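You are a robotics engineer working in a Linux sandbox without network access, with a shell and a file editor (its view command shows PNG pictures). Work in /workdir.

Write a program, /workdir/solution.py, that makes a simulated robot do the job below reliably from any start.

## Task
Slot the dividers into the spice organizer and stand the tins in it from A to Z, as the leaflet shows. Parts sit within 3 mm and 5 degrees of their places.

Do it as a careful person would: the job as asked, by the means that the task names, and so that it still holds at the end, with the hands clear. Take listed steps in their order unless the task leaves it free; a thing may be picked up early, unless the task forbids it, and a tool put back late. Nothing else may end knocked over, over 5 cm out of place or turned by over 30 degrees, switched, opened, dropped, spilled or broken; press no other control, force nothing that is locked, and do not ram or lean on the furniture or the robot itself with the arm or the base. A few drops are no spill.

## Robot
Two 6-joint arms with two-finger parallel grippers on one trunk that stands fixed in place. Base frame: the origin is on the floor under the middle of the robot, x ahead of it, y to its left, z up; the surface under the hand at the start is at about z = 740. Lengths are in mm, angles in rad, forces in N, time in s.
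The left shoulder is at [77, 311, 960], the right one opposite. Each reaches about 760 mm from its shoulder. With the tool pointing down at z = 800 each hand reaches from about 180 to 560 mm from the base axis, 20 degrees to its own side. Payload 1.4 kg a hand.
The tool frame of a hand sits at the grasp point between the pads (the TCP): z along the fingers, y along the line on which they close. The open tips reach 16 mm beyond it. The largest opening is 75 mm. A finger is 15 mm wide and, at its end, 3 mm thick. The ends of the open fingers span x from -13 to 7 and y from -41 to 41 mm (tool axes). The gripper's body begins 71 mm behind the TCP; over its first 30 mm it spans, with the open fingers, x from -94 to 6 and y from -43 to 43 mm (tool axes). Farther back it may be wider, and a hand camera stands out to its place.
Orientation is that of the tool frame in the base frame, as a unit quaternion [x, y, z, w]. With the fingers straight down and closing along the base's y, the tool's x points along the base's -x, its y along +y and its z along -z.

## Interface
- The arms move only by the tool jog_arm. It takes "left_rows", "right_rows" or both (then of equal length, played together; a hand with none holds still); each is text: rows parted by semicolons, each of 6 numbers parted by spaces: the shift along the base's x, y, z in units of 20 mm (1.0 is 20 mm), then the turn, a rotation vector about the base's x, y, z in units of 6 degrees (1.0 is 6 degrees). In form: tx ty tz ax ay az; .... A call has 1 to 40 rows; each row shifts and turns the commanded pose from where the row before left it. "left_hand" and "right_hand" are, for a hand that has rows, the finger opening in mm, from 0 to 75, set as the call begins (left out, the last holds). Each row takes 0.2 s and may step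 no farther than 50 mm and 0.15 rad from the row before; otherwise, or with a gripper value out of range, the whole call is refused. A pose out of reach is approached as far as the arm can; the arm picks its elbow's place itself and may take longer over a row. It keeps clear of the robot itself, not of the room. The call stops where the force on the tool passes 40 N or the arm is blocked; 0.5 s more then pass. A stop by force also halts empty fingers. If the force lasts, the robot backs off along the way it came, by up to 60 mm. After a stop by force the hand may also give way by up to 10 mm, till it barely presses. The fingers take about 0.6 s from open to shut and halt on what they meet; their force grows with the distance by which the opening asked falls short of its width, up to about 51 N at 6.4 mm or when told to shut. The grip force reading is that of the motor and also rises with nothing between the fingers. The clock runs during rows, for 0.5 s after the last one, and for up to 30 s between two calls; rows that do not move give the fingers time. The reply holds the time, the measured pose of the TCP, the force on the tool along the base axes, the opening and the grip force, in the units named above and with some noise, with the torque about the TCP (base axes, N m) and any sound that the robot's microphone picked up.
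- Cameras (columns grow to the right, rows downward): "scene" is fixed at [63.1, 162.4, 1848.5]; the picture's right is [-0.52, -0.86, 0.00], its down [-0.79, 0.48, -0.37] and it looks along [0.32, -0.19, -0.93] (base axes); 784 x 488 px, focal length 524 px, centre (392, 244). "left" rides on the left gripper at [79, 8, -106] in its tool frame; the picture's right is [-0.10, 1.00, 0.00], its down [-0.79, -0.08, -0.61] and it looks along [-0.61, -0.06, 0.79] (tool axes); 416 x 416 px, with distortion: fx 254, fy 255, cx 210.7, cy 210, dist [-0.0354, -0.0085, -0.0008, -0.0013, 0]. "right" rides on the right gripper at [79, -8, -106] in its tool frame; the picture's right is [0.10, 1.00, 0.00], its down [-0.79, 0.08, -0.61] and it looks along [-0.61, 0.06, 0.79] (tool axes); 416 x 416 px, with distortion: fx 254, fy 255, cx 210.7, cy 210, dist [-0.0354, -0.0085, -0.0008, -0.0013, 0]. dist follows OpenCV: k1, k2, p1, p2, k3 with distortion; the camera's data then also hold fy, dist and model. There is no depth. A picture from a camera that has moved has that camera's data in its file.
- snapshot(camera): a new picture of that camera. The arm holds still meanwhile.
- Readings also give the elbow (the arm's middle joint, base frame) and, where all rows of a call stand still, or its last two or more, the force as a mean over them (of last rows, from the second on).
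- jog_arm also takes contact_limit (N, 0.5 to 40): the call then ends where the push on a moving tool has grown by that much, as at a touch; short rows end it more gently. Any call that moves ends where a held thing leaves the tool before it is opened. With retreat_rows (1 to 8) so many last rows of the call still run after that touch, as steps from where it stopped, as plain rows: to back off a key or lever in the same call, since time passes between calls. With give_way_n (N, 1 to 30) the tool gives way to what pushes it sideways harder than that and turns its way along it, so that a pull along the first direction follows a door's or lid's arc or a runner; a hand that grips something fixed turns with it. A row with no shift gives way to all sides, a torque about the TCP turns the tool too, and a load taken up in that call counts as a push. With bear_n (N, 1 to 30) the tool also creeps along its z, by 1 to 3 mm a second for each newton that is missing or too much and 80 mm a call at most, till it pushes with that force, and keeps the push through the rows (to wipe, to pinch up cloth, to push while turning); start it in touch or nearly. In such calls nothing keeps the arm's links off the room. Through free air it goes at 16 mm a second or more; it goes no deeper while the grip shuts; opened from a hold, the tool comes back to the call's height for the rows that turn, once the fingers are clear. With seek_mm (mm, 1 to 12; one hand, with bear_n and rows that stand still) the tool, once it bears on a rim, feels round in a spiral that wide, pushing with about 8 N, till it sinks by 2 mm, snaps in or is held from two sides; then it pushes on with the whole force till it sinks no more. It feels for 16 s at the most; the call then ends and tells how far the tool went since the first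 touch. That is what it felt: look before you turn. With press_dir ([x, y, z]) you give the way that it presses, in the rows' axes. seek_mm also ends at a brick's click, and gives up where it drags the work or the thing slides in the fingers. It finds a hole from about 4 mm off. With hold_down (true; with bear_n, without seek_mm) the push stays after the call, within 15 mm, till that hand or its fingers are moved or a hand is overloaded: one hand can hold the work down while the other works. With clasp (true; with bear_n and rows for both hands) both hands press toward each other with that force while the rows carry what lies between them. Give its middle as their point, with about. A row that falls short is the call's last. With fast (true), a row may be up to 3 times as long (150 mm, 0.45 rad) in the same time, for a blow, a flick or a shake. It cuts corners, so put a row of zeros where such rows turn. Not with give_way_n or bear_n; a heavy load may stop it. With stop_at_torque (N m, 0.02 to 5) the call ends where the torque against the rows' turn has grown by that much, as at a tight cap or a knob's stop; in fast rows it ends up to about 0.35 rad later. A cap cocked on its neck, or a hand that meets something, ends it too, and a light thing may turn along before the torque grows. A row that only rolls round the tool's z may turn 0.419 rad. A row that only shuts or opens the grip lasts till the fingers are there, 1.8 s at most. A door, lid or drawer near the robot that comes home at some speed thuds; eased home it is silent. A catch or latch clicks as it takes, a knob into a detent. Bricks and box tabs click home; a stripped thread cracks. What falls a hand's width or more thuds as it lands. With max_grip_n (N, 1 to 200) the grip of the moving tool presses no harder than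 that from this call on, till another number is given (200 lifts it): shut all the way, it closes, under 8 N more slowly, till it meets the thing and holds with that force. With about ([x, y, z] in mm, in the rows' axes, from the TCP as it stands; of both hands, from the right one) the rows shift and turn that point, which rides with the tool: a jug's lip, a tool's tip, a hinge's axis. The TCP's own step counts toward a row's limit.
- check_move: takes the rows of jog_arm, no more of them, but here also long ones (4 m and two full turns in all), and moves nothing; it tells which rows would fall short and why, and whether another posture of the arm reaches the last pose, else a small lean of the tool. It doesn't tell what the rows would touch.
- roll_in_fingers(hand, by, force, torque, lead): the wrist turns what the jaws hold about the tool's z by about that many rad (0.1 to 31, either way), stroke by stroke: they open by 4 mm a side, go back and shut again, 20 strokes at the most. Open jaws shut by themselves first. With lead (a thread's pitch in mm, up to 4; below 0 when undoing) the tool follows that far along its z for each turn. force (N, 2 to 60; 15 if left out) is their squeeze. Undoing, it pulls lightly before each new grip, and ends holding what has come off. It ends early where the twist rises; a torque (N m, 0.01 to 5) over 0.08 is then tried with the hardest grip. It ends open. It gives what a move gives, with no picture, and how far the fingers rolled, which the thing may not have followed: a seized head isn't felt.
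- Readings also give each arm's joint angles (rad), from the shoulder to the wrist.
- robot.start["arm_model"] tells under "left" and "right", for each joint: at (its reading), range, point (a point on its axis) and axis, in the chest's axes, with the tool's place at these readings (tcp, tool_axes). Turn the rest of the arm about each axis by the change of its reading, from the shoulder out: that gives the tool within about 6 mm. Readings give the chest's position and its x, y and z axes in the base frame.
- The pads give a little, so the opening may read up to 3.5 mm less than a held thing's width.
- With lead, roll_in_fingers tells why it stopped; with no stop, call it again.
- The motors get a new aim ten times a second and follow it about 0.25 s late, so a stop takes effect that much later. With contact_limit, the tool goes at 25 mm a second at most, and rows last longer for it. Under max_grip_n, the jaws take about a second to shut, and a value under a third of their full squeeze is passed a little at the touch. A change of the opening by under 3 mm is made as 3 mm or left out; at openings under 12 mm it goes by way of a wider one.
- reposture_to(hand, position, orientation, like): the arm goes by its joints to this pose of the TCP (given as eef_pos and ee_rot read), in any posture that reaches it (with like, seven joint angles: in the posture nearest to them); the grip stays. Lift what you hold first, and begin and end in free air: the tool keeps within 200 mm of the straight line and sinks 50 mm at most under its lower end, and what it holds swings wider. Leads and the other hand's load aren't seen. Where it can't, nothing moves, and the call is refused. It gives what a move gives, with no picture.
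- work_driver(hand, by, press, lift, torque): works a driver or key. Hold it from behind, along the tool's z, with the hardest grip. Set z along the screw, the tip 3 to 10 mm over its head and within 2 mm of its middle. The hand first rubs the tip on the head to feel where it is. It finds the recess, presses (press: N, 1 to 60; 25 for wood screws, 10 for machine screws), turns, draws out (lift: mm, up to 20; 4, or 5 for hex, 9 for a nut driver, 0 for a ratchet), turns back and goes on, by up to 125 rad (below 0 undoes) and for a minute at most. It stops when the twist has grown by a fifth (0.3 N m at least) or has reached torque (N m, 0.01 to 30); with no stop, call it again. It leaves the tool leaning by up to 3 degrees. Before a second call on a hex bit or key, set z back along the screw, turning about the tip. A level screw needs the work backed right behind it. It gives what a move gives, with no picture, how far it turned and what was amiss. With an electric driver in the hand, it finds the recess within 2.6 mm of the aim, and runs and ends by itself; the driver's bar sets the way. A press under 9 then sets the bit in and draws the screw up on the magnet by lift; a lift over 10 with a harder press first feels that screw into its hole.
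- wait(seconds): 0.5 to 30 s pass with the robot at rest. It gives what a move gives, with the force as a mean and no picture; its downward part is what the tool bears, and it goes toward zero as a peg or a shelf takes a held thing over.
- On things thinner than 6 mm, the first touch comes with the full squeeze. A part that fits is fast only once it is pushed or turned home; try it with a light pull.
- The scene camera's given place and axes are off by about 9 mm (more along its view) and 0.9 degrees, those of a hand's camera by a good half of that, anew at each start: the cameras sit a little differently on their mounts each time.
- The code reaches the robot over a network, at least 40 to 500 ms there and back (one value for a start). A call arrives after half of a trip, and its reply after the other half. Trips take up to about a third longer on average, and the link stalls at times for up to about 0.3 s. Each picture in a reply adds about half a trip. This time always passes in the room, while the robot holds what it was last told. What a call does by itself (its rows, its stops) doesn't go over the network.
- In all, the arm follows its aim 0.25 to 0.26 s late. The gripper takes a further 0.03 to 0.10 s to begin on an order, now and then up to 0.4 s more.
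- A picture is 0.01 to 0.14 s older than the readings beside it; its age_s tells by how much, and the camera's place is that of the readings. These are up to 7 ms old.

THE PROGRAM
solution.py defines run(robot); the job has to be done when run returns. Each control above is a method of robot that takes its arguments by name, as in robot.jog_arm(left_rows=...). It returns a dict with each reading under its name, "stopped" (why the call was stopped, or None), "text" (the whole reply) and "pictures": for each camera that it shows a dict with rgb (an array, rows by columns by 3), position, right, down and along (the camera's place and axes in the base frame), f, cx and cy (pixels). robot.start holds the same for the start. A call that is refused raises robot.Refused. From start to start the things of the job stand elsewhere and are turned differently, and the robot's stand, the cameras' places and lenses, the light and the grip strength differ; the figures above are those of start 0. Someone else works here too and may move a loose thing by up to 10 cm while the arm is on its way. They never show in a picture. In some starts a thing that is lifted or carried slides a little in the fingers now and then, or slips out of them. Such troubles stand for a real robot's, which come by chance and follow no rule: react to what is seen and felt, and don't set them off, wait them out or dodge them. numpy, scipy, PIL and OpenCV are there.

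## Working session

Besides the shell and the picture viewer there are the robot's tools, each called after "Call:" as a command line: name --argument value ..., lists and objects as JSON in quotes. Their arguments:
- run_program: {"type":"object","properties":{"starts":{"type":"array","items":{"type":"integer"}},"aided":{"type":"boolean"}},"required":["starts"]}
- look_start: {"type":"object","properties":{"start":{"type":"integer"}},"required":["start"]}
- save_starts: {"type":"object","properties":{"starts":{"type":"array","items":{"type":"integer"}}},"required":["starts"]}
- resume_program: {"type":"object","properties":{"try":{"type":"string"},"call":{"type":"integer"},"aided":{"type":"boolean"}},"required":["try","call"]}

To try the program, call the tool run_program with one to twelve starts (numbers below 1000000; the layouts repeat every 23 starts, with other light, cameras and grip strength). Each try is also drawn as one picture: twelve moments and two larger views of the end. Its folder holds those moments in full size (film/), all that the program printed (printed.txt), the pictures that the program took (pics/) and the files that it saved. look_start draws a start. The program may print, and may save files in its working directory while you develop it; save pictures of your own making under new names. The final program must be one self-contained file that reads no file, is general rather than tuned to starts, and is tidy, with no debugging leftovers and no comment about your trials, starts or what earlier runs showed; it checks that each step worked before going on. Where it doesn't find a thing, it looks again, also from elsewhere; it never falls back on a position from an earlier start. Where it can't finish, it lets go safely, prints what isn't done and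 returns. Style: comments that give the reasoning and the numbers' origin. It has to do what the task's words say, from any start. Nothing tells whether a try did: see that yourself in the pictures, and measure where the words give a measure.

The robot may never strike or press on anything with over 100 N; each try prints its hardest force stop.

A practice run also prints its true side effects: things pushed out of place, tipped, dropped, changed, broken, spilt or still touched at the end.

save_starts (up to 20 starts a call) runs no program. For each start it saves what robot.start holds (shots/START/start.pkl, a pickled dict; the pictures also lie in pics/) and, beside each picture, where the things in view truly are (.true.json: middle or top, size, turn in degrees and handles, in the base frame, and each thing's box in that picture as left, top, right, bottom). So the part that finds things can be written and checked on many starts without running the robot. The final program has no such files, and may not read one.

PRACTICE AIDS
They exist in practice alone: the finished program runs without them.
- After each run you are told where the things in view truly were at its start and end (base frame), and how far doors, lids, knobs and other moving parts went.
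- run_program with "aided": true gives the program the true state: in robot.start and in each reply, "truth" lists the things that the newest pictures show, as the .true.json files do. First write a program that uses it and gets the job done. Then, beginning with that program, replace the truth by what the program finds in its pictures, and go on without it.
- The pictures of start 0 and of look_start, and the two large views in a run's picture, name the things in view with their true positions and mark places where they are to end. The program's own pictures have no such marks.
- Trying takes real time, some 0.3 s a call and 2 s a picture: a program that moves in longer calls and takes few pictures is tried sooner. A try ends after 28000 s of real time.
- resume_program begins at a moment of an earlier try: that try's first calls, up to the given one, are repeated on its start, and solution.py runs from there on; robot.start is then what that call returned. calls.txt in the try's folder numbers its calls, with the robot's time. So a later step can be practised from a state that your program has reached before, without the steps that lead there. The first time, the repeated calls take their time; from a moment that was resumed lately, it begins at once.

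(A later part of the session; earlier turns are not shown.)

View /workdir/v/a.png

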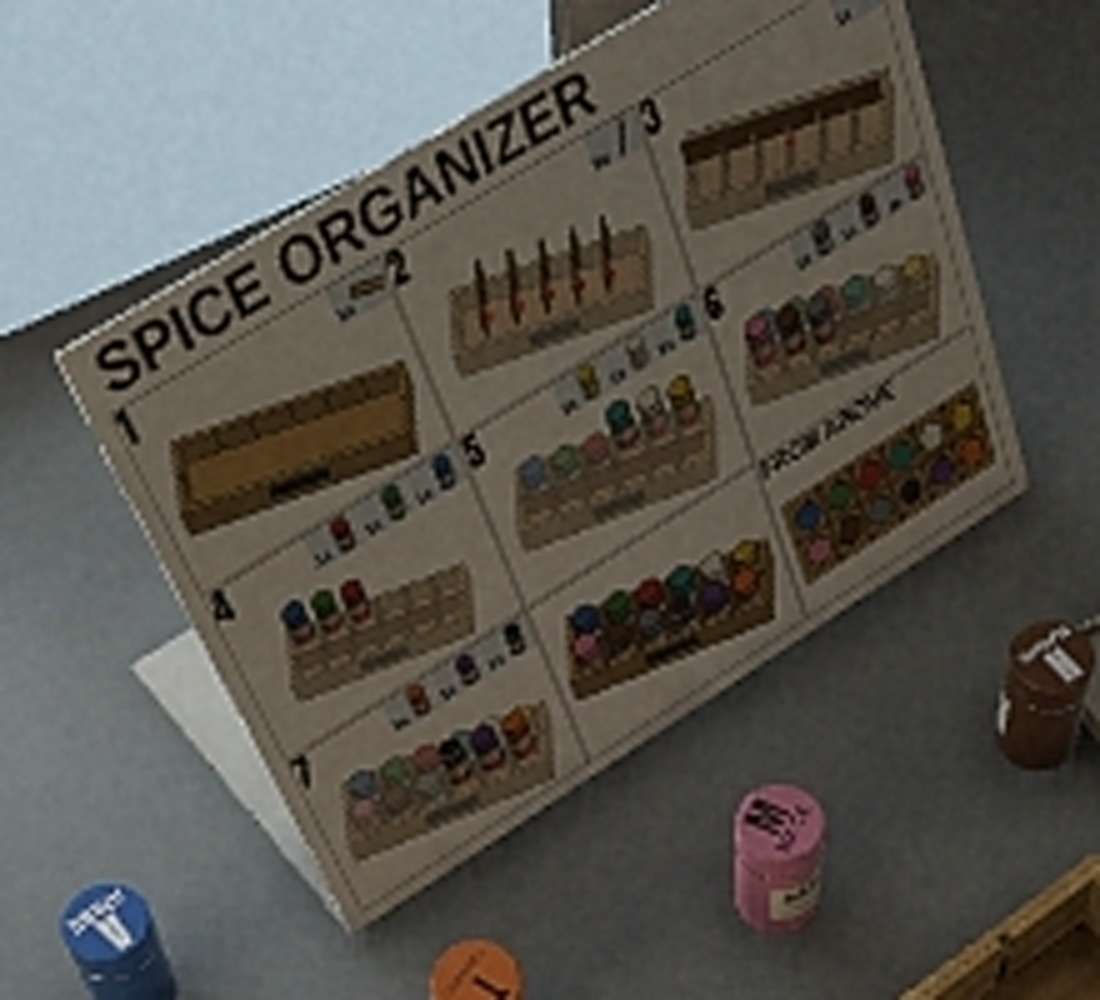

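View /workdir/v/m0.png

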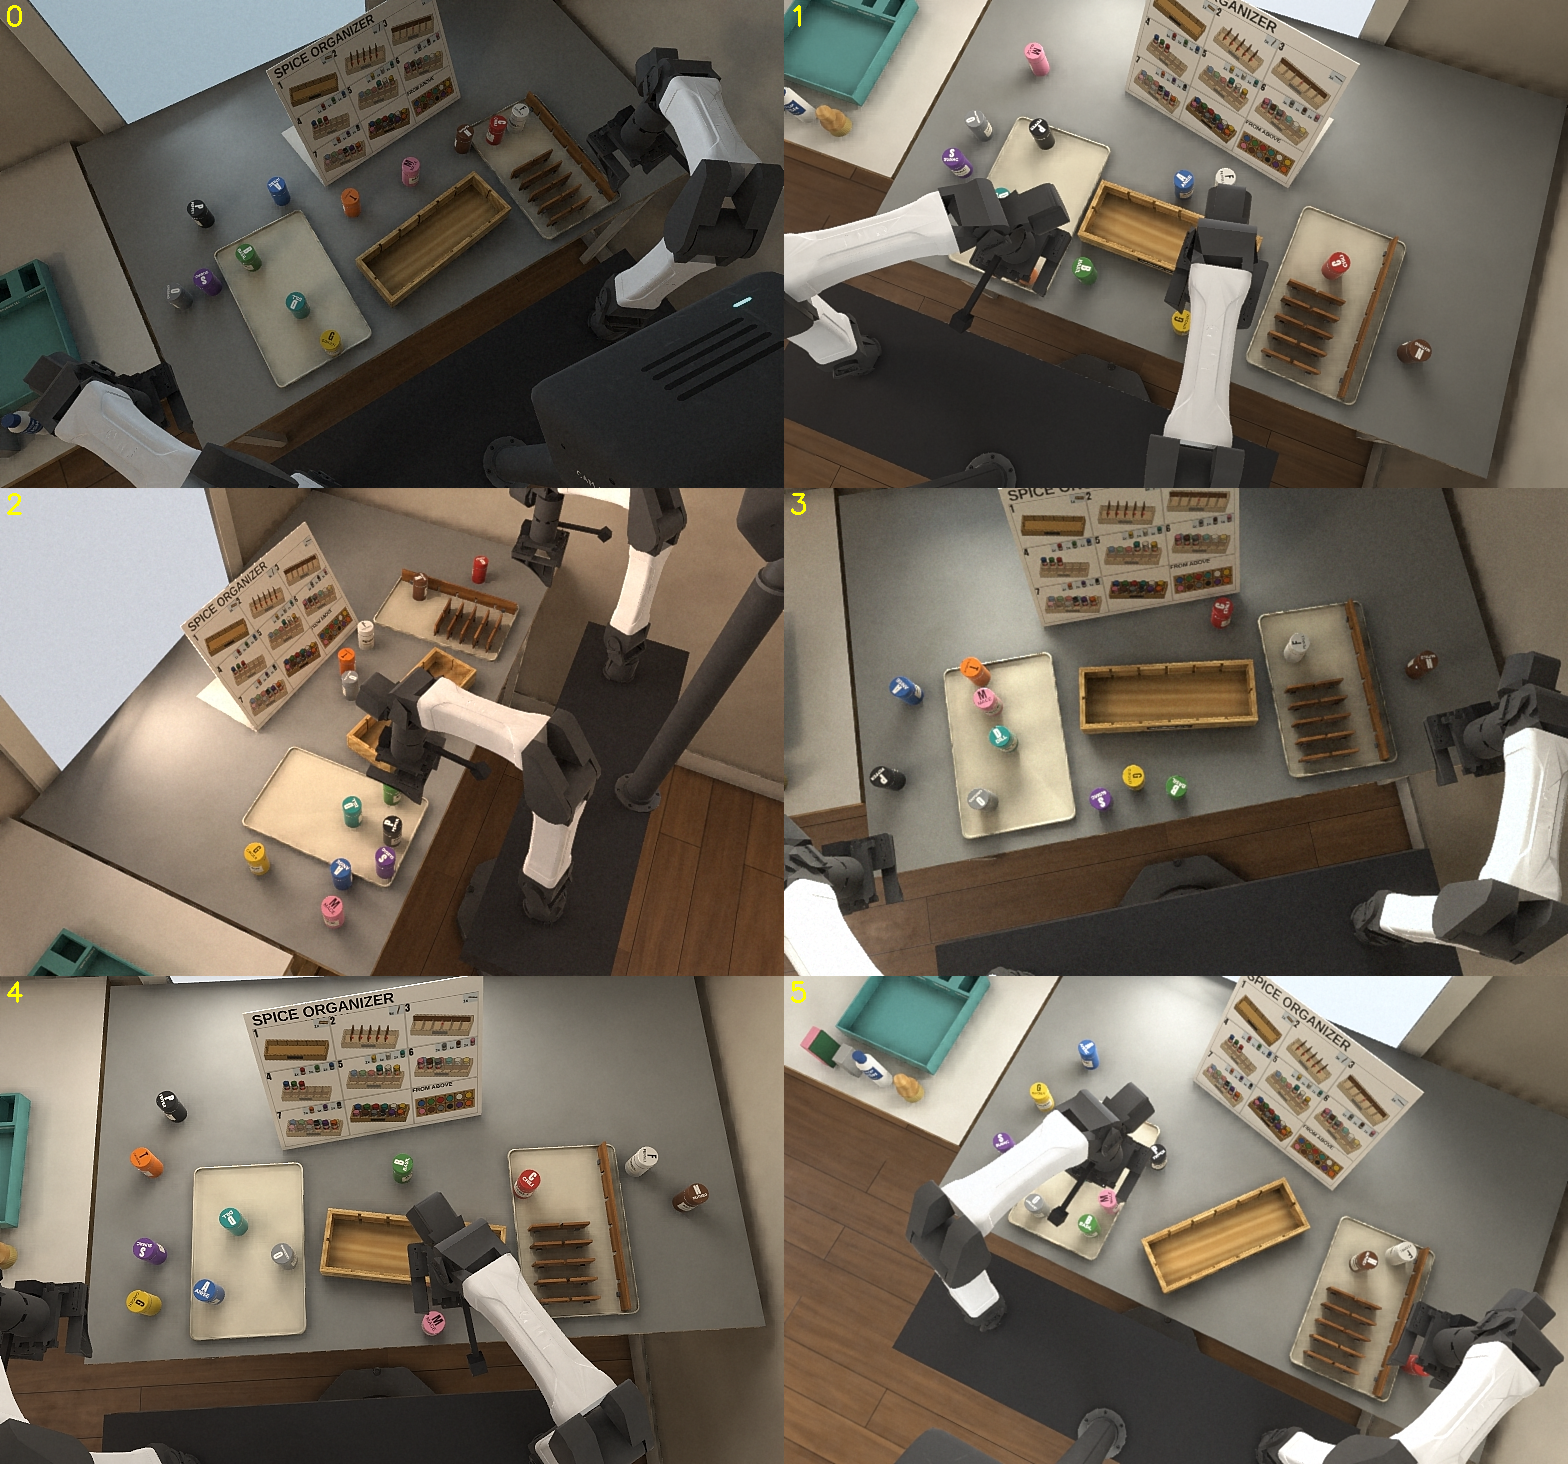

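View /workdir/v/m1.png

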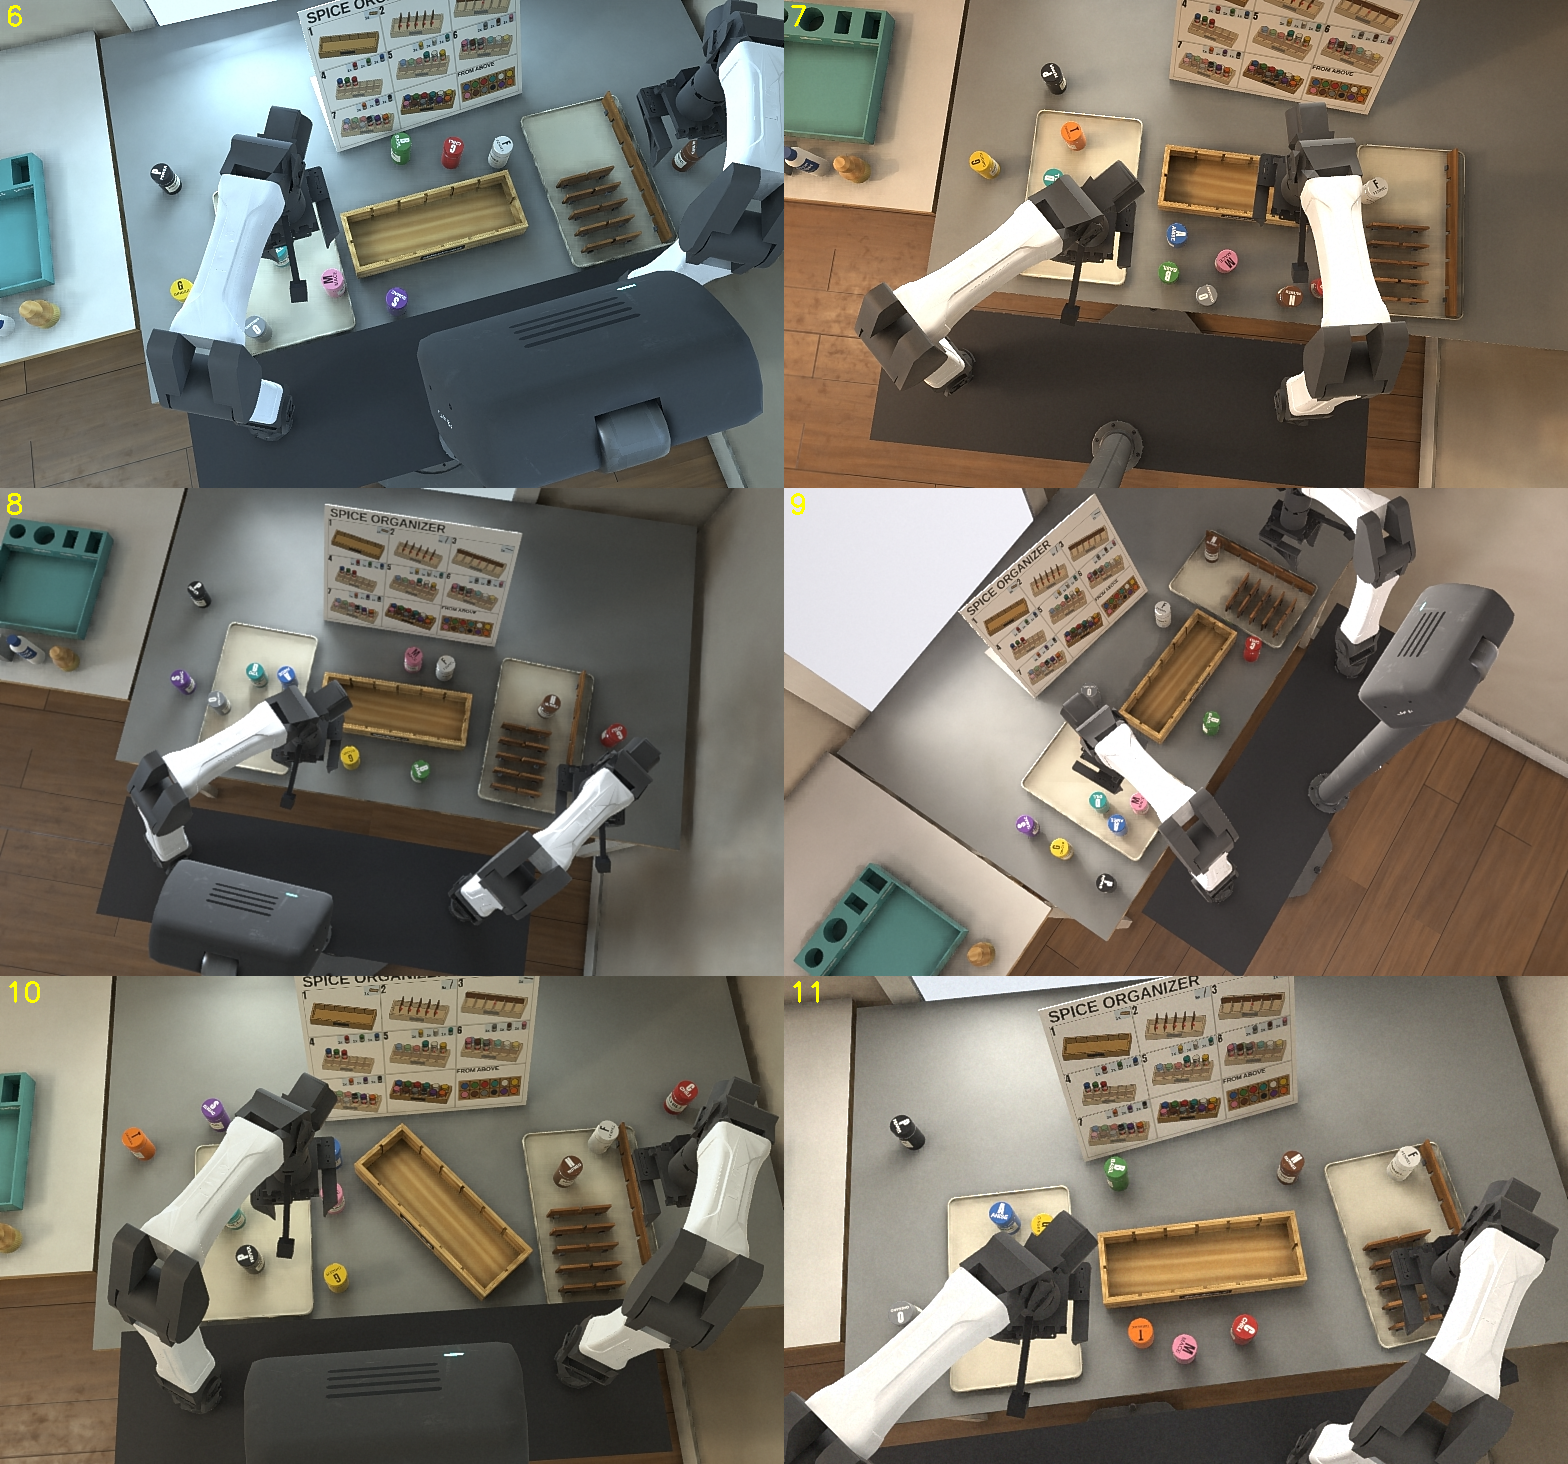

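View /workdir/v/m2.png

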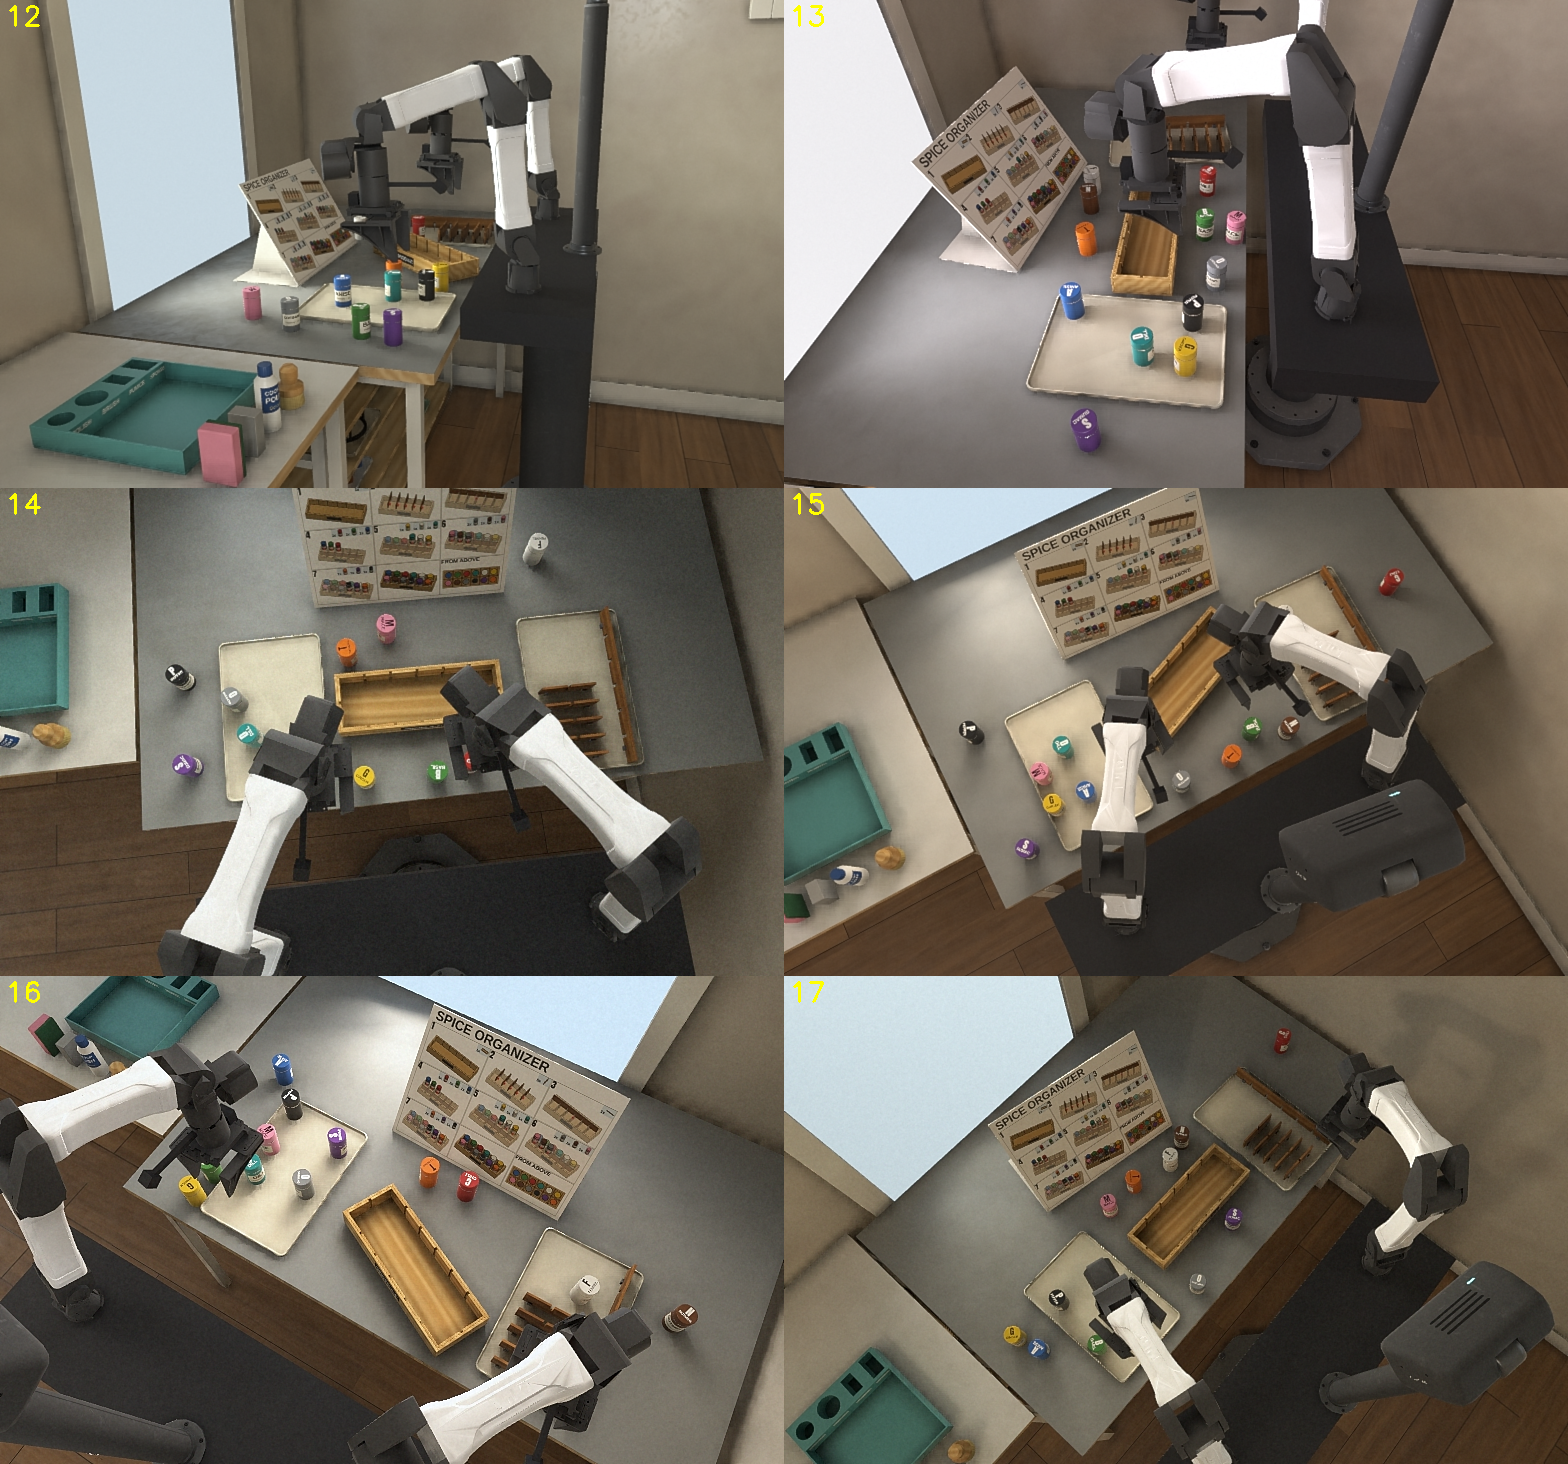

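View /workdir/v/m3.png

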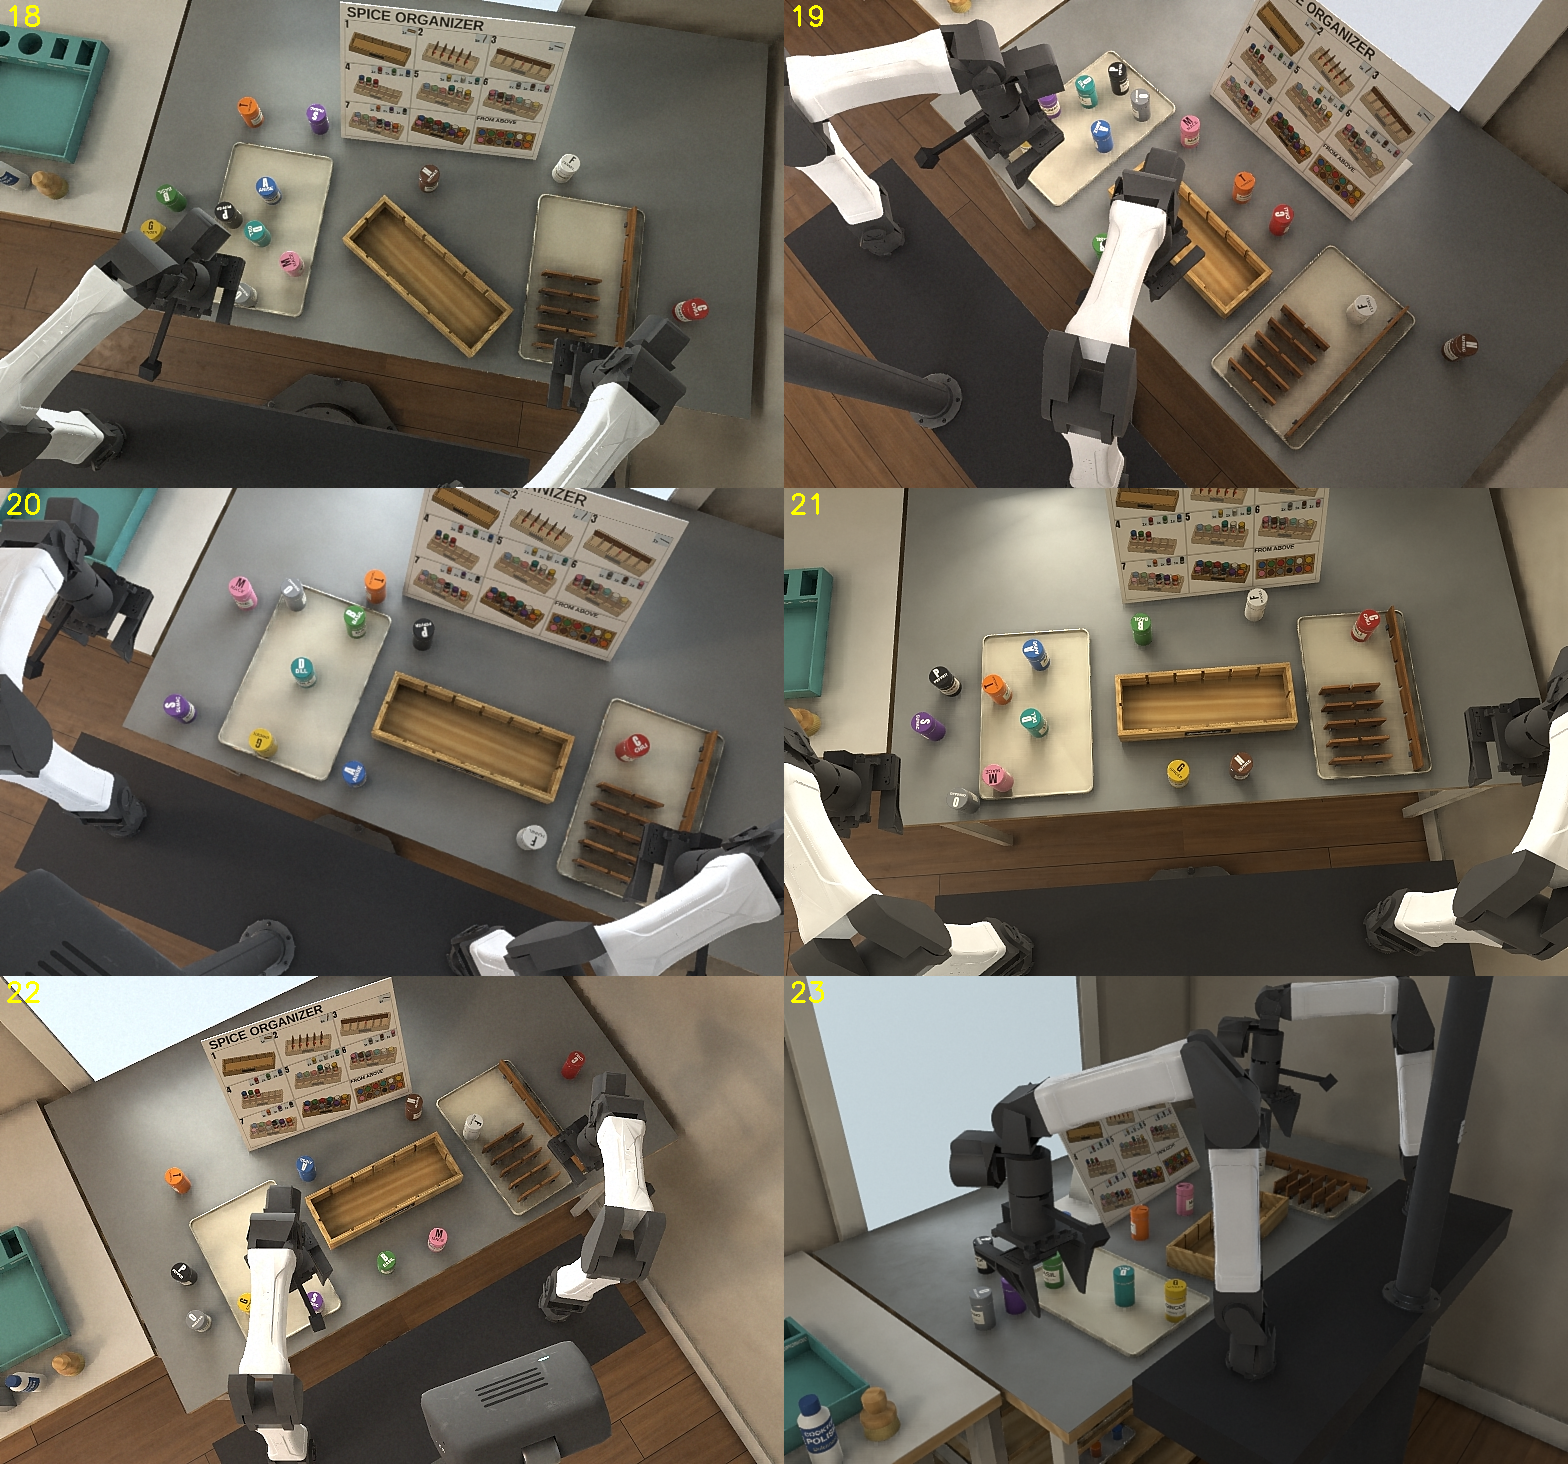

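```bash
cd /workdir; cat > tr.py <<'E'
import json,pickle,numpy as np
def truth(i):
    T={}
    for c in ('scene','left','right'):
        for t in json.load(open(f'shots/{i}/pics/000_{c}.true.json'))['things']:
            T[(t['name'],tuple(t['centre']))]=t
    return list(T.values())
def start(i): return pickle.load(open(f'shots/{i}/start.pkl','rb'))
E
python3 -c "
from tr import *
for i in range(26):
    T=truth(i); s=start(i)
    o=[t for t in T if 'organ' in t['name']]
    l=[t for t in T if 'long' in t['name']]
    sh=sorted([t['centre'] for t in T if 'short' in t['name']])
    shy=set([t['yaw'] for t in T if 'short' in t['name']])
    print(i,'org',[(t['centre'],t['yaw']) for t in o],'long',[(t['centre'],t['yaw']) for t in l],'sh',sh[0],len(sh),shy,'L',np.round(s['arm_model']['left']['point'][0]),np.round(s['arm_model']['right']['point'][0]),s['chest position'])
print(set(t['name'] for i in range(40) for t in truth(i)))
print(set((t['name'],tuple(t['size'])) for i in range(40) for t in truth(i)))
"
```

```text
0 org [([408.0, -143.0, 764.0], 99.0)] long [([449.0, -548.0, 764.0], 0.0)] sh [307.0, -440.0, 764.0] 5 {-90.0} L [ 60. 300. -41.] [  60. -300.  -41.] [0.0, 0.1, 960.0]
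1 org [([471.0, -120.0, 764.0], -91.0)] long [([461.0, -533.0, 764.0], -3.0)] sh [324.0, -418.0, 764.0] 5 {-93.0} L [ 60. 300. -41.] [  60. -300.  -41.] [-0.0, 0.0, 960.2]
2 org [([469.0, -76.0, 764.0], -103.0)] long [([519.0, -496.0, 764.0], 0.0)] sh [376.0, -389.0, 764.0] 5 {-90.0} L [ 60. 300. -41.] [  60. -300.  -41.] [-0.1, -0.0, 959.9]
3 org [([541.0, -37.0, 764.0], -98.0)] long [([506.0, -437.0, 764.0], -2.0)] sh [367.0, -325.0, 764.0] 5 {-92.0} L [ 60. 300. -41.] [  60. -300.  -41.] [-0.0, 0.1, 959.9]
4 org [([431.0, -103.0, 764.0], 81.0)] long [([462.0, -498.0, 764.0], 0.0)] sh [320.0, -390.0, 764.0] 5 {-90.0} L [ 60. 300. -41.] [  60. -300.  -41.] [0.0, 0.2, 960.1]
5 org [([411.0, -56.0, 764.0], -41.0)] long [([405.0, -468.0, 764.0], 2.0)] sh [260.0, -364.0, 764.0] 5 {-88.0} L [ 60. 300. -41.] [  60. -300.  -41.] [0.1, -0.2, 959.8]
6 org [([347.0, -65.0, 764.0], -89.0)] long [([362.0, -498.0, 764.0], 0.0)] sh [220.0, -390.0, 764.0] 5 {-90.0} L [ 60. 300. -41.] [  60. -300.  -41.] [0.1, -0.1, 960.2]
7 org [([459.0, -194.0, 764.0], -91.0)] long [([412.0, -607.0, 764.0], 2.0)] sh [267.0, -504.0, 764.0] 5 {-88.0} L [ 60. 300. -41.] [  60. -300.  -41.] [-0.1, -0.1, 960.0]
8 org [([462.0, -90.0, 764.0], -90.0)] long [([459.0, -504.0, 764.0], -3.0)] sh [323.0, -389.0, 764.0] 5 {-93.0} L [ 60. 300. -41.] [  60. -300.  -41.] [-0.1, 0.2, 960.0]
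9 org [([408.0, -95.0, 764.0], -92.0)] long [([406.0, -488.0, 764.0], 0.0)] sh [263.0, -380.0, 764.0] 5 {-90.0} L [ 60. 300. -41.] [  60. -300.  -41.] [0.2, 0.1, 960.0]
10 org [([366.0, -116.0, 764.0], -141.0)] long [([348.0, -481.0, 764.0], 1.0)] sh [204.0, -375.0, 764.0] 5 {-89.0} L [ 60. 300. -41.] [  60. -300.  -41.] [0.1, 0.0, 959.9]
11 org [([412.0, -190.0, 764.0], -90.0)] long [([415.0, -642.0, 764.0], 6.0)] sh [263.0, -550.0, 764.0] 5 {-84.0} L [ 60. 300. -41.] [  60. -300.  -41.] [0.0, -0.2, 960.0]
12 org [([388.0, -160.0, 764.0], 139.0)] long [([391.0, -538.0, 764.0], 0.0)] sh [249.0, -430.0, 764.0] 5 {-90.0} L [ 60. 300. -41.] [  60. -300.  -41.] [-0.1, 0.2, 960.2]
13 org [([419.0, 40.0, 764.0], -88.0)] long [([435.0, -441.0, 764.0], 9.0)] sh [278.0, -357.0, 764.0] 5 {-81.0} L [ 60. 300. -41.] [  60. -300.  -41.] [0.0, 0.1, 960.0]
14 org [([510.0, -19.0, 764.0], -91.0)] long [([495.0, -437.0, 764.0], 0.0)] sh [353.0, -329.0, 764.0] 5 {-90.0} L [ 60. 300. -41.] [  60. -300.  -41.] [0.0, -0.1, 960.0]
15 org [([472.0, -65.0, 764.0], 113.0)] long [([394.0, -488.0, 764.0], -3.0)] sh [257.0, -373.0, 764.0] 5 {-93.0} L [ 60. 300. -41.] [  60. -300.  -41.] [0.1, -0.2, 960.0]
16 org [([454.0, -162.0, 764.0], -117.0)] long [([512.0, -548.0, 764.0], 0.0)] sh [370.0, -440.0, 764.0] 5 {-90.0} L [ 60. 300. -41.] [  60. -300.  -41.] [-0.0, -0.2, 959.8]
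17 org [([512.0, -150.0, 764.0], -90.0)] long [([510.0, -546.0, 764.0], -2.0)] sh [371.0, -435.0, 764.0] 5 {-92.0} L [ 60. 300. -41.] [  60. -300.  -41.] [-0.0, -0.0, 960.0]
18 org [([466.0, -204.0, 764.0], 57.0)] long [([512.0, -598.0, 764.0], 0.0)] sh [370.0, -490.0, 764.0] 5 {-90.0} L [ 60. 300. -41.] [  60. -300.  -41.] [0.0, 0.2, 960.0]
19 org [([489.0, -52.0, 764.0], 88.0)] long [([512.0, -448.0, 764.0], 0.0)] sh [370.0, -340.0, 764.0] 5 {-90.0} L [ 60. 300. -41.] [  60. -300.  -41.] [-0.0, 0.2, 960.0]
20 org [([412.0, -190.0, 764.0], -90.0)] long [([412.0, -598.0, 764.0], 0.0)] sh [270.0, -490.0, 764.0] 5 {-90.0} L [ 60. 300. -41.] [  60. -300.  -41.] [0.1, 0.0, 959.9]
21 org [([500.0, -47.0, 764.0], -90.0)] long [([506.0, -441.0, 764.0], 0.0)] sh [364.0, -334.0, 764.0] 5 {-90.0} L [ 60. 300. -41.] [  60. -300.  -41.] [0.1, 0.1, 960.1]
22 org [([477.0, -129.0, 764.0], -91.0)] long [([458.0, -545.0, 764.0], 3.0)] sh [310.0, -446.0, 764.0] 5 {-87.0} L [ 60. 300. -41.] [  60. -300.  -41.] [0.1, 0.2, 959.9]
23 org [([408.0, -143.0, 764.0], 99.0)] long [([449.0, -548.0, 764.0], 0.0)] sh [307.0, -440.0, 764.0] 5 {-90.0} L [ 60. 300. -41.] [  60. -300.  -41.] [0.0, 0.1, 960.0]
24 org [([471.0, -120.0, 764.0], -91.0)] long [([461.0, -533.0, 764.0], -3.0)] sh [324.0, -418.0, 764.0] 5 {-93.0} L [ 60. 300. -41.] [  60. -300.  -41.] [0.1, 0.2, 960.2]
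25 org [([469.0, -76.0, 764.0], -103.0)] long [([519.0, -496.0, 764.0], 0.0)] sh [376.0, -389.0, 764.0] 5 {-90.0} L [ 60. 300. -41.] [  60. -300.  -41.] [0.1, -0.1, 960.2]
{'mace tin', 'spice organizer', 'pepper tin', 'anise tin', 'nutmeg tin', 'long divider', 'dill tin', 'chili tin', 'fennel tin', 'short divider', 'oregano tin', 'basil tin', 'ginger tin'}
{('long divider', (333.0, 5.0, 40.0)), ('oregano tin', (40.0, 40.0, 70.0)), ('nutmeg tin', (40.0, 40.0, 70.0)), ('pepper tin', (40.0, 40.0, 70.0)), ('anise tin', (40.0, 40.0, 70.0)), ('dill tin', (40.0, 40.0, 70.0)), ('spice organizer', (344.0, 124.0, 49.0)), ('ginger tin', (40.0, 40.0, 70.0)), ('mace tin', (40.0, 40.0, 70.0)), ('basil tin', (40.0, 40.0, 70.0)), ('fennel tin', (40.0, 40.0, 70.0)), ('short divider', (113.0, 5.0, 40.0)), ('chili tin', (40.0, 40.0, 70.0))}
```

Call:
look_start --start 4

```text
clock: 0.0
left_eef_pos: [254.4, 466.8, 967.0]
left_ee_rot: [-0.001, 1.0, 0.002, -0.003]
left_force: [-0.5, 0.6, 0.2]
left_moment: [-0.03, 0.0, 0.0]
left_gripper_width: 75.0
left_finger_force: 0.0
left_joint angles: [-0.607, 0.077, 0.0, 1.799, 1.269, 1.578, -0.606]
left_elbow: [93.1, 323.0, 1223.1]
right_eef_pos: [297.7, -150.7, 969.8]
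right_ee_rot: [-0.001, 1.0, 0.002, 0.0]
right_force: [0.1, 0.4, 0.6]
right_moment: [0.01, 0.02, 0.0]
right_gripper_width: 75.0
right_finger_force: 0.0
right_joint angles: [0.485, 0.176, 0.0, 1.672, 1.292, 1.567, 0.483]
right_elbow: [119.1, -269.0, 1220.1]
chest position: [0.0, 0.2, 960.1]
chest axes: [[1.0, 0.0004, 0.0], [-0.0004, 1.0, 0.0], [0.0, 0.0, 1.0]]
pictures: runs/003_start4/pics/000_scene.png, runs/003_start4/pics/000_right.png, runs/003_start4/pics/000_left.png
```

```bash
cd /workdir; cat > solution.py <<'E'
import numpy as np, pickle
from scipy.spatial.transform import Rotation as Rot
def pose(r,h): return np.array(r[h+'_eef_pos']), Rot.from_quat(r[h+'_ee_rot']).as_matrix()
DOWN=np.diag([-1.,1,-1])
def ori(yaw,pitch=0):
    return Rot.from_euler('z',yaw,degrees=True).as_matrix()@Rot.from_euler('y',-pitch,degrees=True).as_matrix()@DOWN
def run(robot):
    last=robot.start; log=[]
    cmd={h:pose(last,h) for h in ('left','right')}
    def go(h,p,R,**k):
        p0,R0=cmd[h]; p=np.array(p,float)
        rv=Rot.from_matrix(R@R0.T).as_rotvec()
        n=int(max(1,np.ceil(np.linalg.norm(p-p0)/30),np.ceil(np.linalg.norm(rv)/0.12)))
        row=' '.join('%.4f'%v for v in np.r_[(p-p0)/n/20,np.degrees(rv)/n/6])
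        r=robot.jog_arm(**{h+'_rows':';'.join([row]*n)},**k)
        cmd[h]=(p,R)
        q,Q=pose(r,h)
        print('go',h,p,'err',np.round(q-p,1),np.round(np.degrees(Rot.from_matrix(Q@R.T).as_rotvec()),1),r['stopped'],r[h+'_force'],list(r['pictures']),r['clock'])
        log.append(r)
        return r
    def snap(c):
        r=robot.snapshot(camera=c); log.append(r); return r
    print(robot.start.get('truth'))
    r=go('right',[400,-440,900],ori(0)); print(r['text']); r=snap('right'); print(r['text']); print(r.keys())
    go('right',[330,-440,830],ori(0)); snap('right')
    go('right',[380,-440,830],ori(-90)); snap('right')
    go('right',[380,-500,850],ori(-90,20)); snap('right')
    go('right',[380,-300,920],ori(0))
    go('right',[420,-143,900],ori(9)); snap('right')
    go('right',[440,-143,830],ori(9)); snap('right')
    go('right',[400,-230,830],ori(90)); snap('right')
    go('right',[420,-143,920],ori(9))
    go('right',[600,-143,950],ori(0,30)); snap('right')
    go('right',[640,-200,900],ori(0,30)); snap('right')
    go('right',[400,-300,950],ori(0,0)); snap('scene')
    pickle.dump(log,open('log.pkl','wb'))
E
```

```text
(no output)
```

Call:
run_program --starts '[0]' --aided true

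```text
start 0: the program ran to its end; ended at 28 s after 22 calls; force stops 0; side effects: none; picture: runs/004_start0/film.png
truly, at the start (base frame, mm): spice organizer middle [408.0, -143.0, 764.0], turned 99.0 degrees; short divider middle [307.0, -440.0, 764.0], turned -90.0 degrees; short divider middle [343.0, -440.0, 764.0], turned -90.0 degrees; short divider middle [379.0, -440.0, 764.0], turned -90.0 degrees; short divider middle [415.0, -440.0, 764.0], turned -90.0 degrees; short divider middle [451.0, -440.0, 764.0], turned -90.0 degrees; long divider middle [449.0, -548.0, 764.0], turned 0.0 degrees; anise tin middle [682.0, 105.0, 775.0], turned 100.0 degrees; basil tin middle [567.0, 232.0, 779.0], turned -173.0 degrees; chili tin middle [563.0, -414.0, 779.0], turned 144.0 degrees; dill tin middle [417.0, 188.0, 779.0], turned 39.0 degrees; fennel tin middle [564.0, -478.0, 779.0], turned -171.0 degrees; ginger tin middle [312.0, 164.0, 779.0], turned -142.0 degrees; mace tin middle [572.0, -181.0, 775.0], turned -56.0 degrees; nutmeg tin middle [584.0, -336.0, 775.0], turned 97.0 degrees; oregano tin middle [566.0, 397.0, 775.0], turned 159.0 degrees
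truly, at the end (base frame, mm): spice organizer middle [408.0, -143.0, 764.0], turned 99.0 degrees; short divider middle [307.0, -440.0, 764.0], turned -90.0 degrees; short divider middle [343.0, -440.0, 764.0], turned -90.0 degrees; short divider middle [379.0, -440.0, 764.0], turned -90.0 degrees; short divider middle [415.0, -440.0, 764.0], turned -90.0 degrees; short divider middle [451.0, -440.0, 764.0], turned -90.0 degrees; long divider middle [449.0, -548.0, 764.0], turned 0.0 degrees; anise tin middle [682.0, 105.0, 775.0], turned 100.0 degrees; basil tin middle [567.0, 232.0, 779.0], turned -173.0 degrees; chili tin middle [563.0, -414.0, 779.0], turned 144.0 degrees; dill tin middle [417.0, 188.0, 779.0], turned 39.0 degrees; fennel tin middle [564.0, -478.0, 779.0], turned -171.0 degrees; ginger tin middle [312.0, 164.0, 779.0], turned -142.0 degrees; mace tin middle [572.0, -181.0, 775.0], turned -56.0 degrees; nutmeg tin middle [584.0, -336.0, 775.0], turned 97.0 degrees; oregano tin middle [566.0, 397.0, 775.0], turned 159.0 degrees
size': [40.0, 40.0, 70.0], 'yaw': -142.0, 'tilt': 0, 'foot_top_z': [744.0, 814.0]}, {'name': 'mace tin', 'centre': [572.0, -181.0, 775.0], 'size': [40.0, 40.0, 70.0], 'yaw': -56.0, 'tilt': 0, 'foot_top_z': [740.0, 810.0]}, {'name': 'nutmeg tin', 'centre': [584.0, -336.0, 775.0], 'size': [40.0, 40.0, 70.0], 'yaw': 97.0, 'tilt': 0, 'foot_top_z': [740.0, 810.0]}, {'name': 'oregano tin', 'centre': [566.0, 397.0, 775.0], 'size': [40.0, 40.0, 70.0], 'yaw': 159.0, 'tilt': 0, 'foot_top_z': [740.0, 810.0]}]
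go right [ 400. -440.  900.] err [-2.  -1.   0.1] [-0.1  0.1  0.2] None [-4.3, 1.4, -0.4] [] 1.8
clock: 1.8
left_eef_pos: [263.2, 458.5, 968.4]
left_ee_rot: [-0.001, 1.0, 0.004, -0.001]
left_force: [-0.7, 0.5, 0.7]
left_moment: [0.02, -0.01, 0.01]
left_gripper_width: 75.0
left_finger_force: 0.1
left_joint angles: [-0.565, 0.082, 0.0, 1.787, 1.271, 1.58, -0.564]
left_elbow: [95.0, 322.0, 1223.1]
right_eef_pos: [398.0, -441.0, 900.1]
right_ee_rot: [-0.002, 1.0, -0.001, -0.001]
right_force: [-4.3, 1.4, -0.4]
right_moment: [0.02, -0.02, 0.03]
right_gripper_width: 75.0
right_finger_force: 0.1
right_joint angles: [-0.353, 0.555, 0.0, 1.433, 1.155, 1.573, -0.356]
right_elbow: [209.1, -355.0, 1184.2]
right joints allow a turn about the tool's z of: [2.443, -1.745]
chest position: [0.0, 0.1, 960.0]
chest axes: [[1.0, 0.0, 0.0], [0.0, 1.0, 0.0], [0.0, 0.0, 1.0]]
taken
dict_keys(['stopped', 'text', 'taken', 'truth', 'pictures'])
go right [ 330. -440.  830.] err [-1.2 -0.8  0.2] [-0.1  0.1  0. ] None [2.3, -0.9, -0.9] [] 3.4
go right [ 380. -440.  830.] err [ 0.4 -0.2  0. ] [-0.1  0.2  0.2] None [0.5, 0.9, -0.1] [] 7.0
go right [ 380. -500.  850.] err [1.2 0.3 0.1] [0.1 0.2 0.2] None [1.6, -1.1, -1.0] [] 8.3
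go right [ 380. -300.  920.] err [-0.4 -0.8  1.6] [-0.2  0.  -0.1] None [-3.9, 0.2, -1.0] [] 11.9
go right [ 420. -143.  900.] err [ 0.6  0.2 -0.4] [ 0.2 -0.1  0.2] None [-5.7, -2.8, -1.4] [] 13.8
go right [ 440. -143.  830.] err [-0.3  0.5  1.3] [ 0.2 -0.1 -0.1] None [-2.6, -1.8, 1.5] [] 15.2
go right [ 400. -230.  830.] err [ 1.3  0.6 -0.5] [-0.1  0.1 -0.2] None [0.5, 1.3, -0.7] [] 18.3
go right [ 420. -143.  920.] err [ 1.   0.2 -1.1] [ 0.  -0.5  0.4] None [1.2, 0.9, 0.1] [] 21.5
go right [ 600. -143.  950.] err [-1.3 -1.8 -5. ] [-0.5  1.3  0.2] None [4.3, 1.2, -0.9] [] 23.6
go right [ 640. -200.  900.] err [ 1.4 -0.8  3.1] [-0.2 -0.7 -0.1] None [-2.3, -0.9, 0.3] [] 25.0
go right [ 400. -300.  950.] err [-0.5  1.7 -2.3] [ 0.   0.3 -0.2] None [1.1, 1.0, -0.7] [] 27.5
```

```bash
cd /workdir; ls runs/004_start0 runs/004_start0/pics; cat runs/004_start0/calls.txt | cut -c1-200 | head -8; python3 -c "
import cv2,numpy as np,glob
fs=sorted(glob.glob('runs/004_start0/pics/*right.png'))[1:]
print(fs)
ims=[cv2.resize(cv2.imread(f),None,fx=1.25,fy=1.25,interpolation=cv2.INTER_CUBIC) for f in fs]
cv2.imwrite('v/a.png',np.vstack([np.hstack(ims[3*r:3*r+3]) for r in range(3)]))
"
```

```text
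runs/004_start0:
calls.txt
film
film.png
log.pkl
pics
printed.txt
solution.py

runs/004_start0/pics:
000_left.json
000_left.png
000_right.json
000_right.png
000_scene.json
000_scene.png
002_right.json
002_right.png
004_right.json
004_right.png
007_right.json
007_right.png
009_right.json
009_right.png
013_right.json
013_right.png
015_right.json
015_right.png
017_right.json
017_right.png
021_right.json
021_right.png
023_right.json
023_right.png
026_scene.json
026_scene.png
1 1.8 s jog_arm
2 1.9 s snapshot
3 3.4 s jog_arm
4 3.5 s snapshot
5 7.0 s jog_arm
6 7.1 s snapshot
7 8.3 s jog_arm
8 8.5 s snapshot
['runs/004_start0/pics/002_right.png', 'runs/004_start0/pics/004_right.png', 'runs/004_start0/pics/007_right.png', 'runs/004_start0/pics/009_right.png', 'runs/004_start0/pics/013_right.png', 'runs/004_start0/pics/015_right.png', 'runs/004_start0/pics/017_right.png', 'runs/004_start0/pics/021_right.png', 'runs/004_start0/pics/023_right.png']
```

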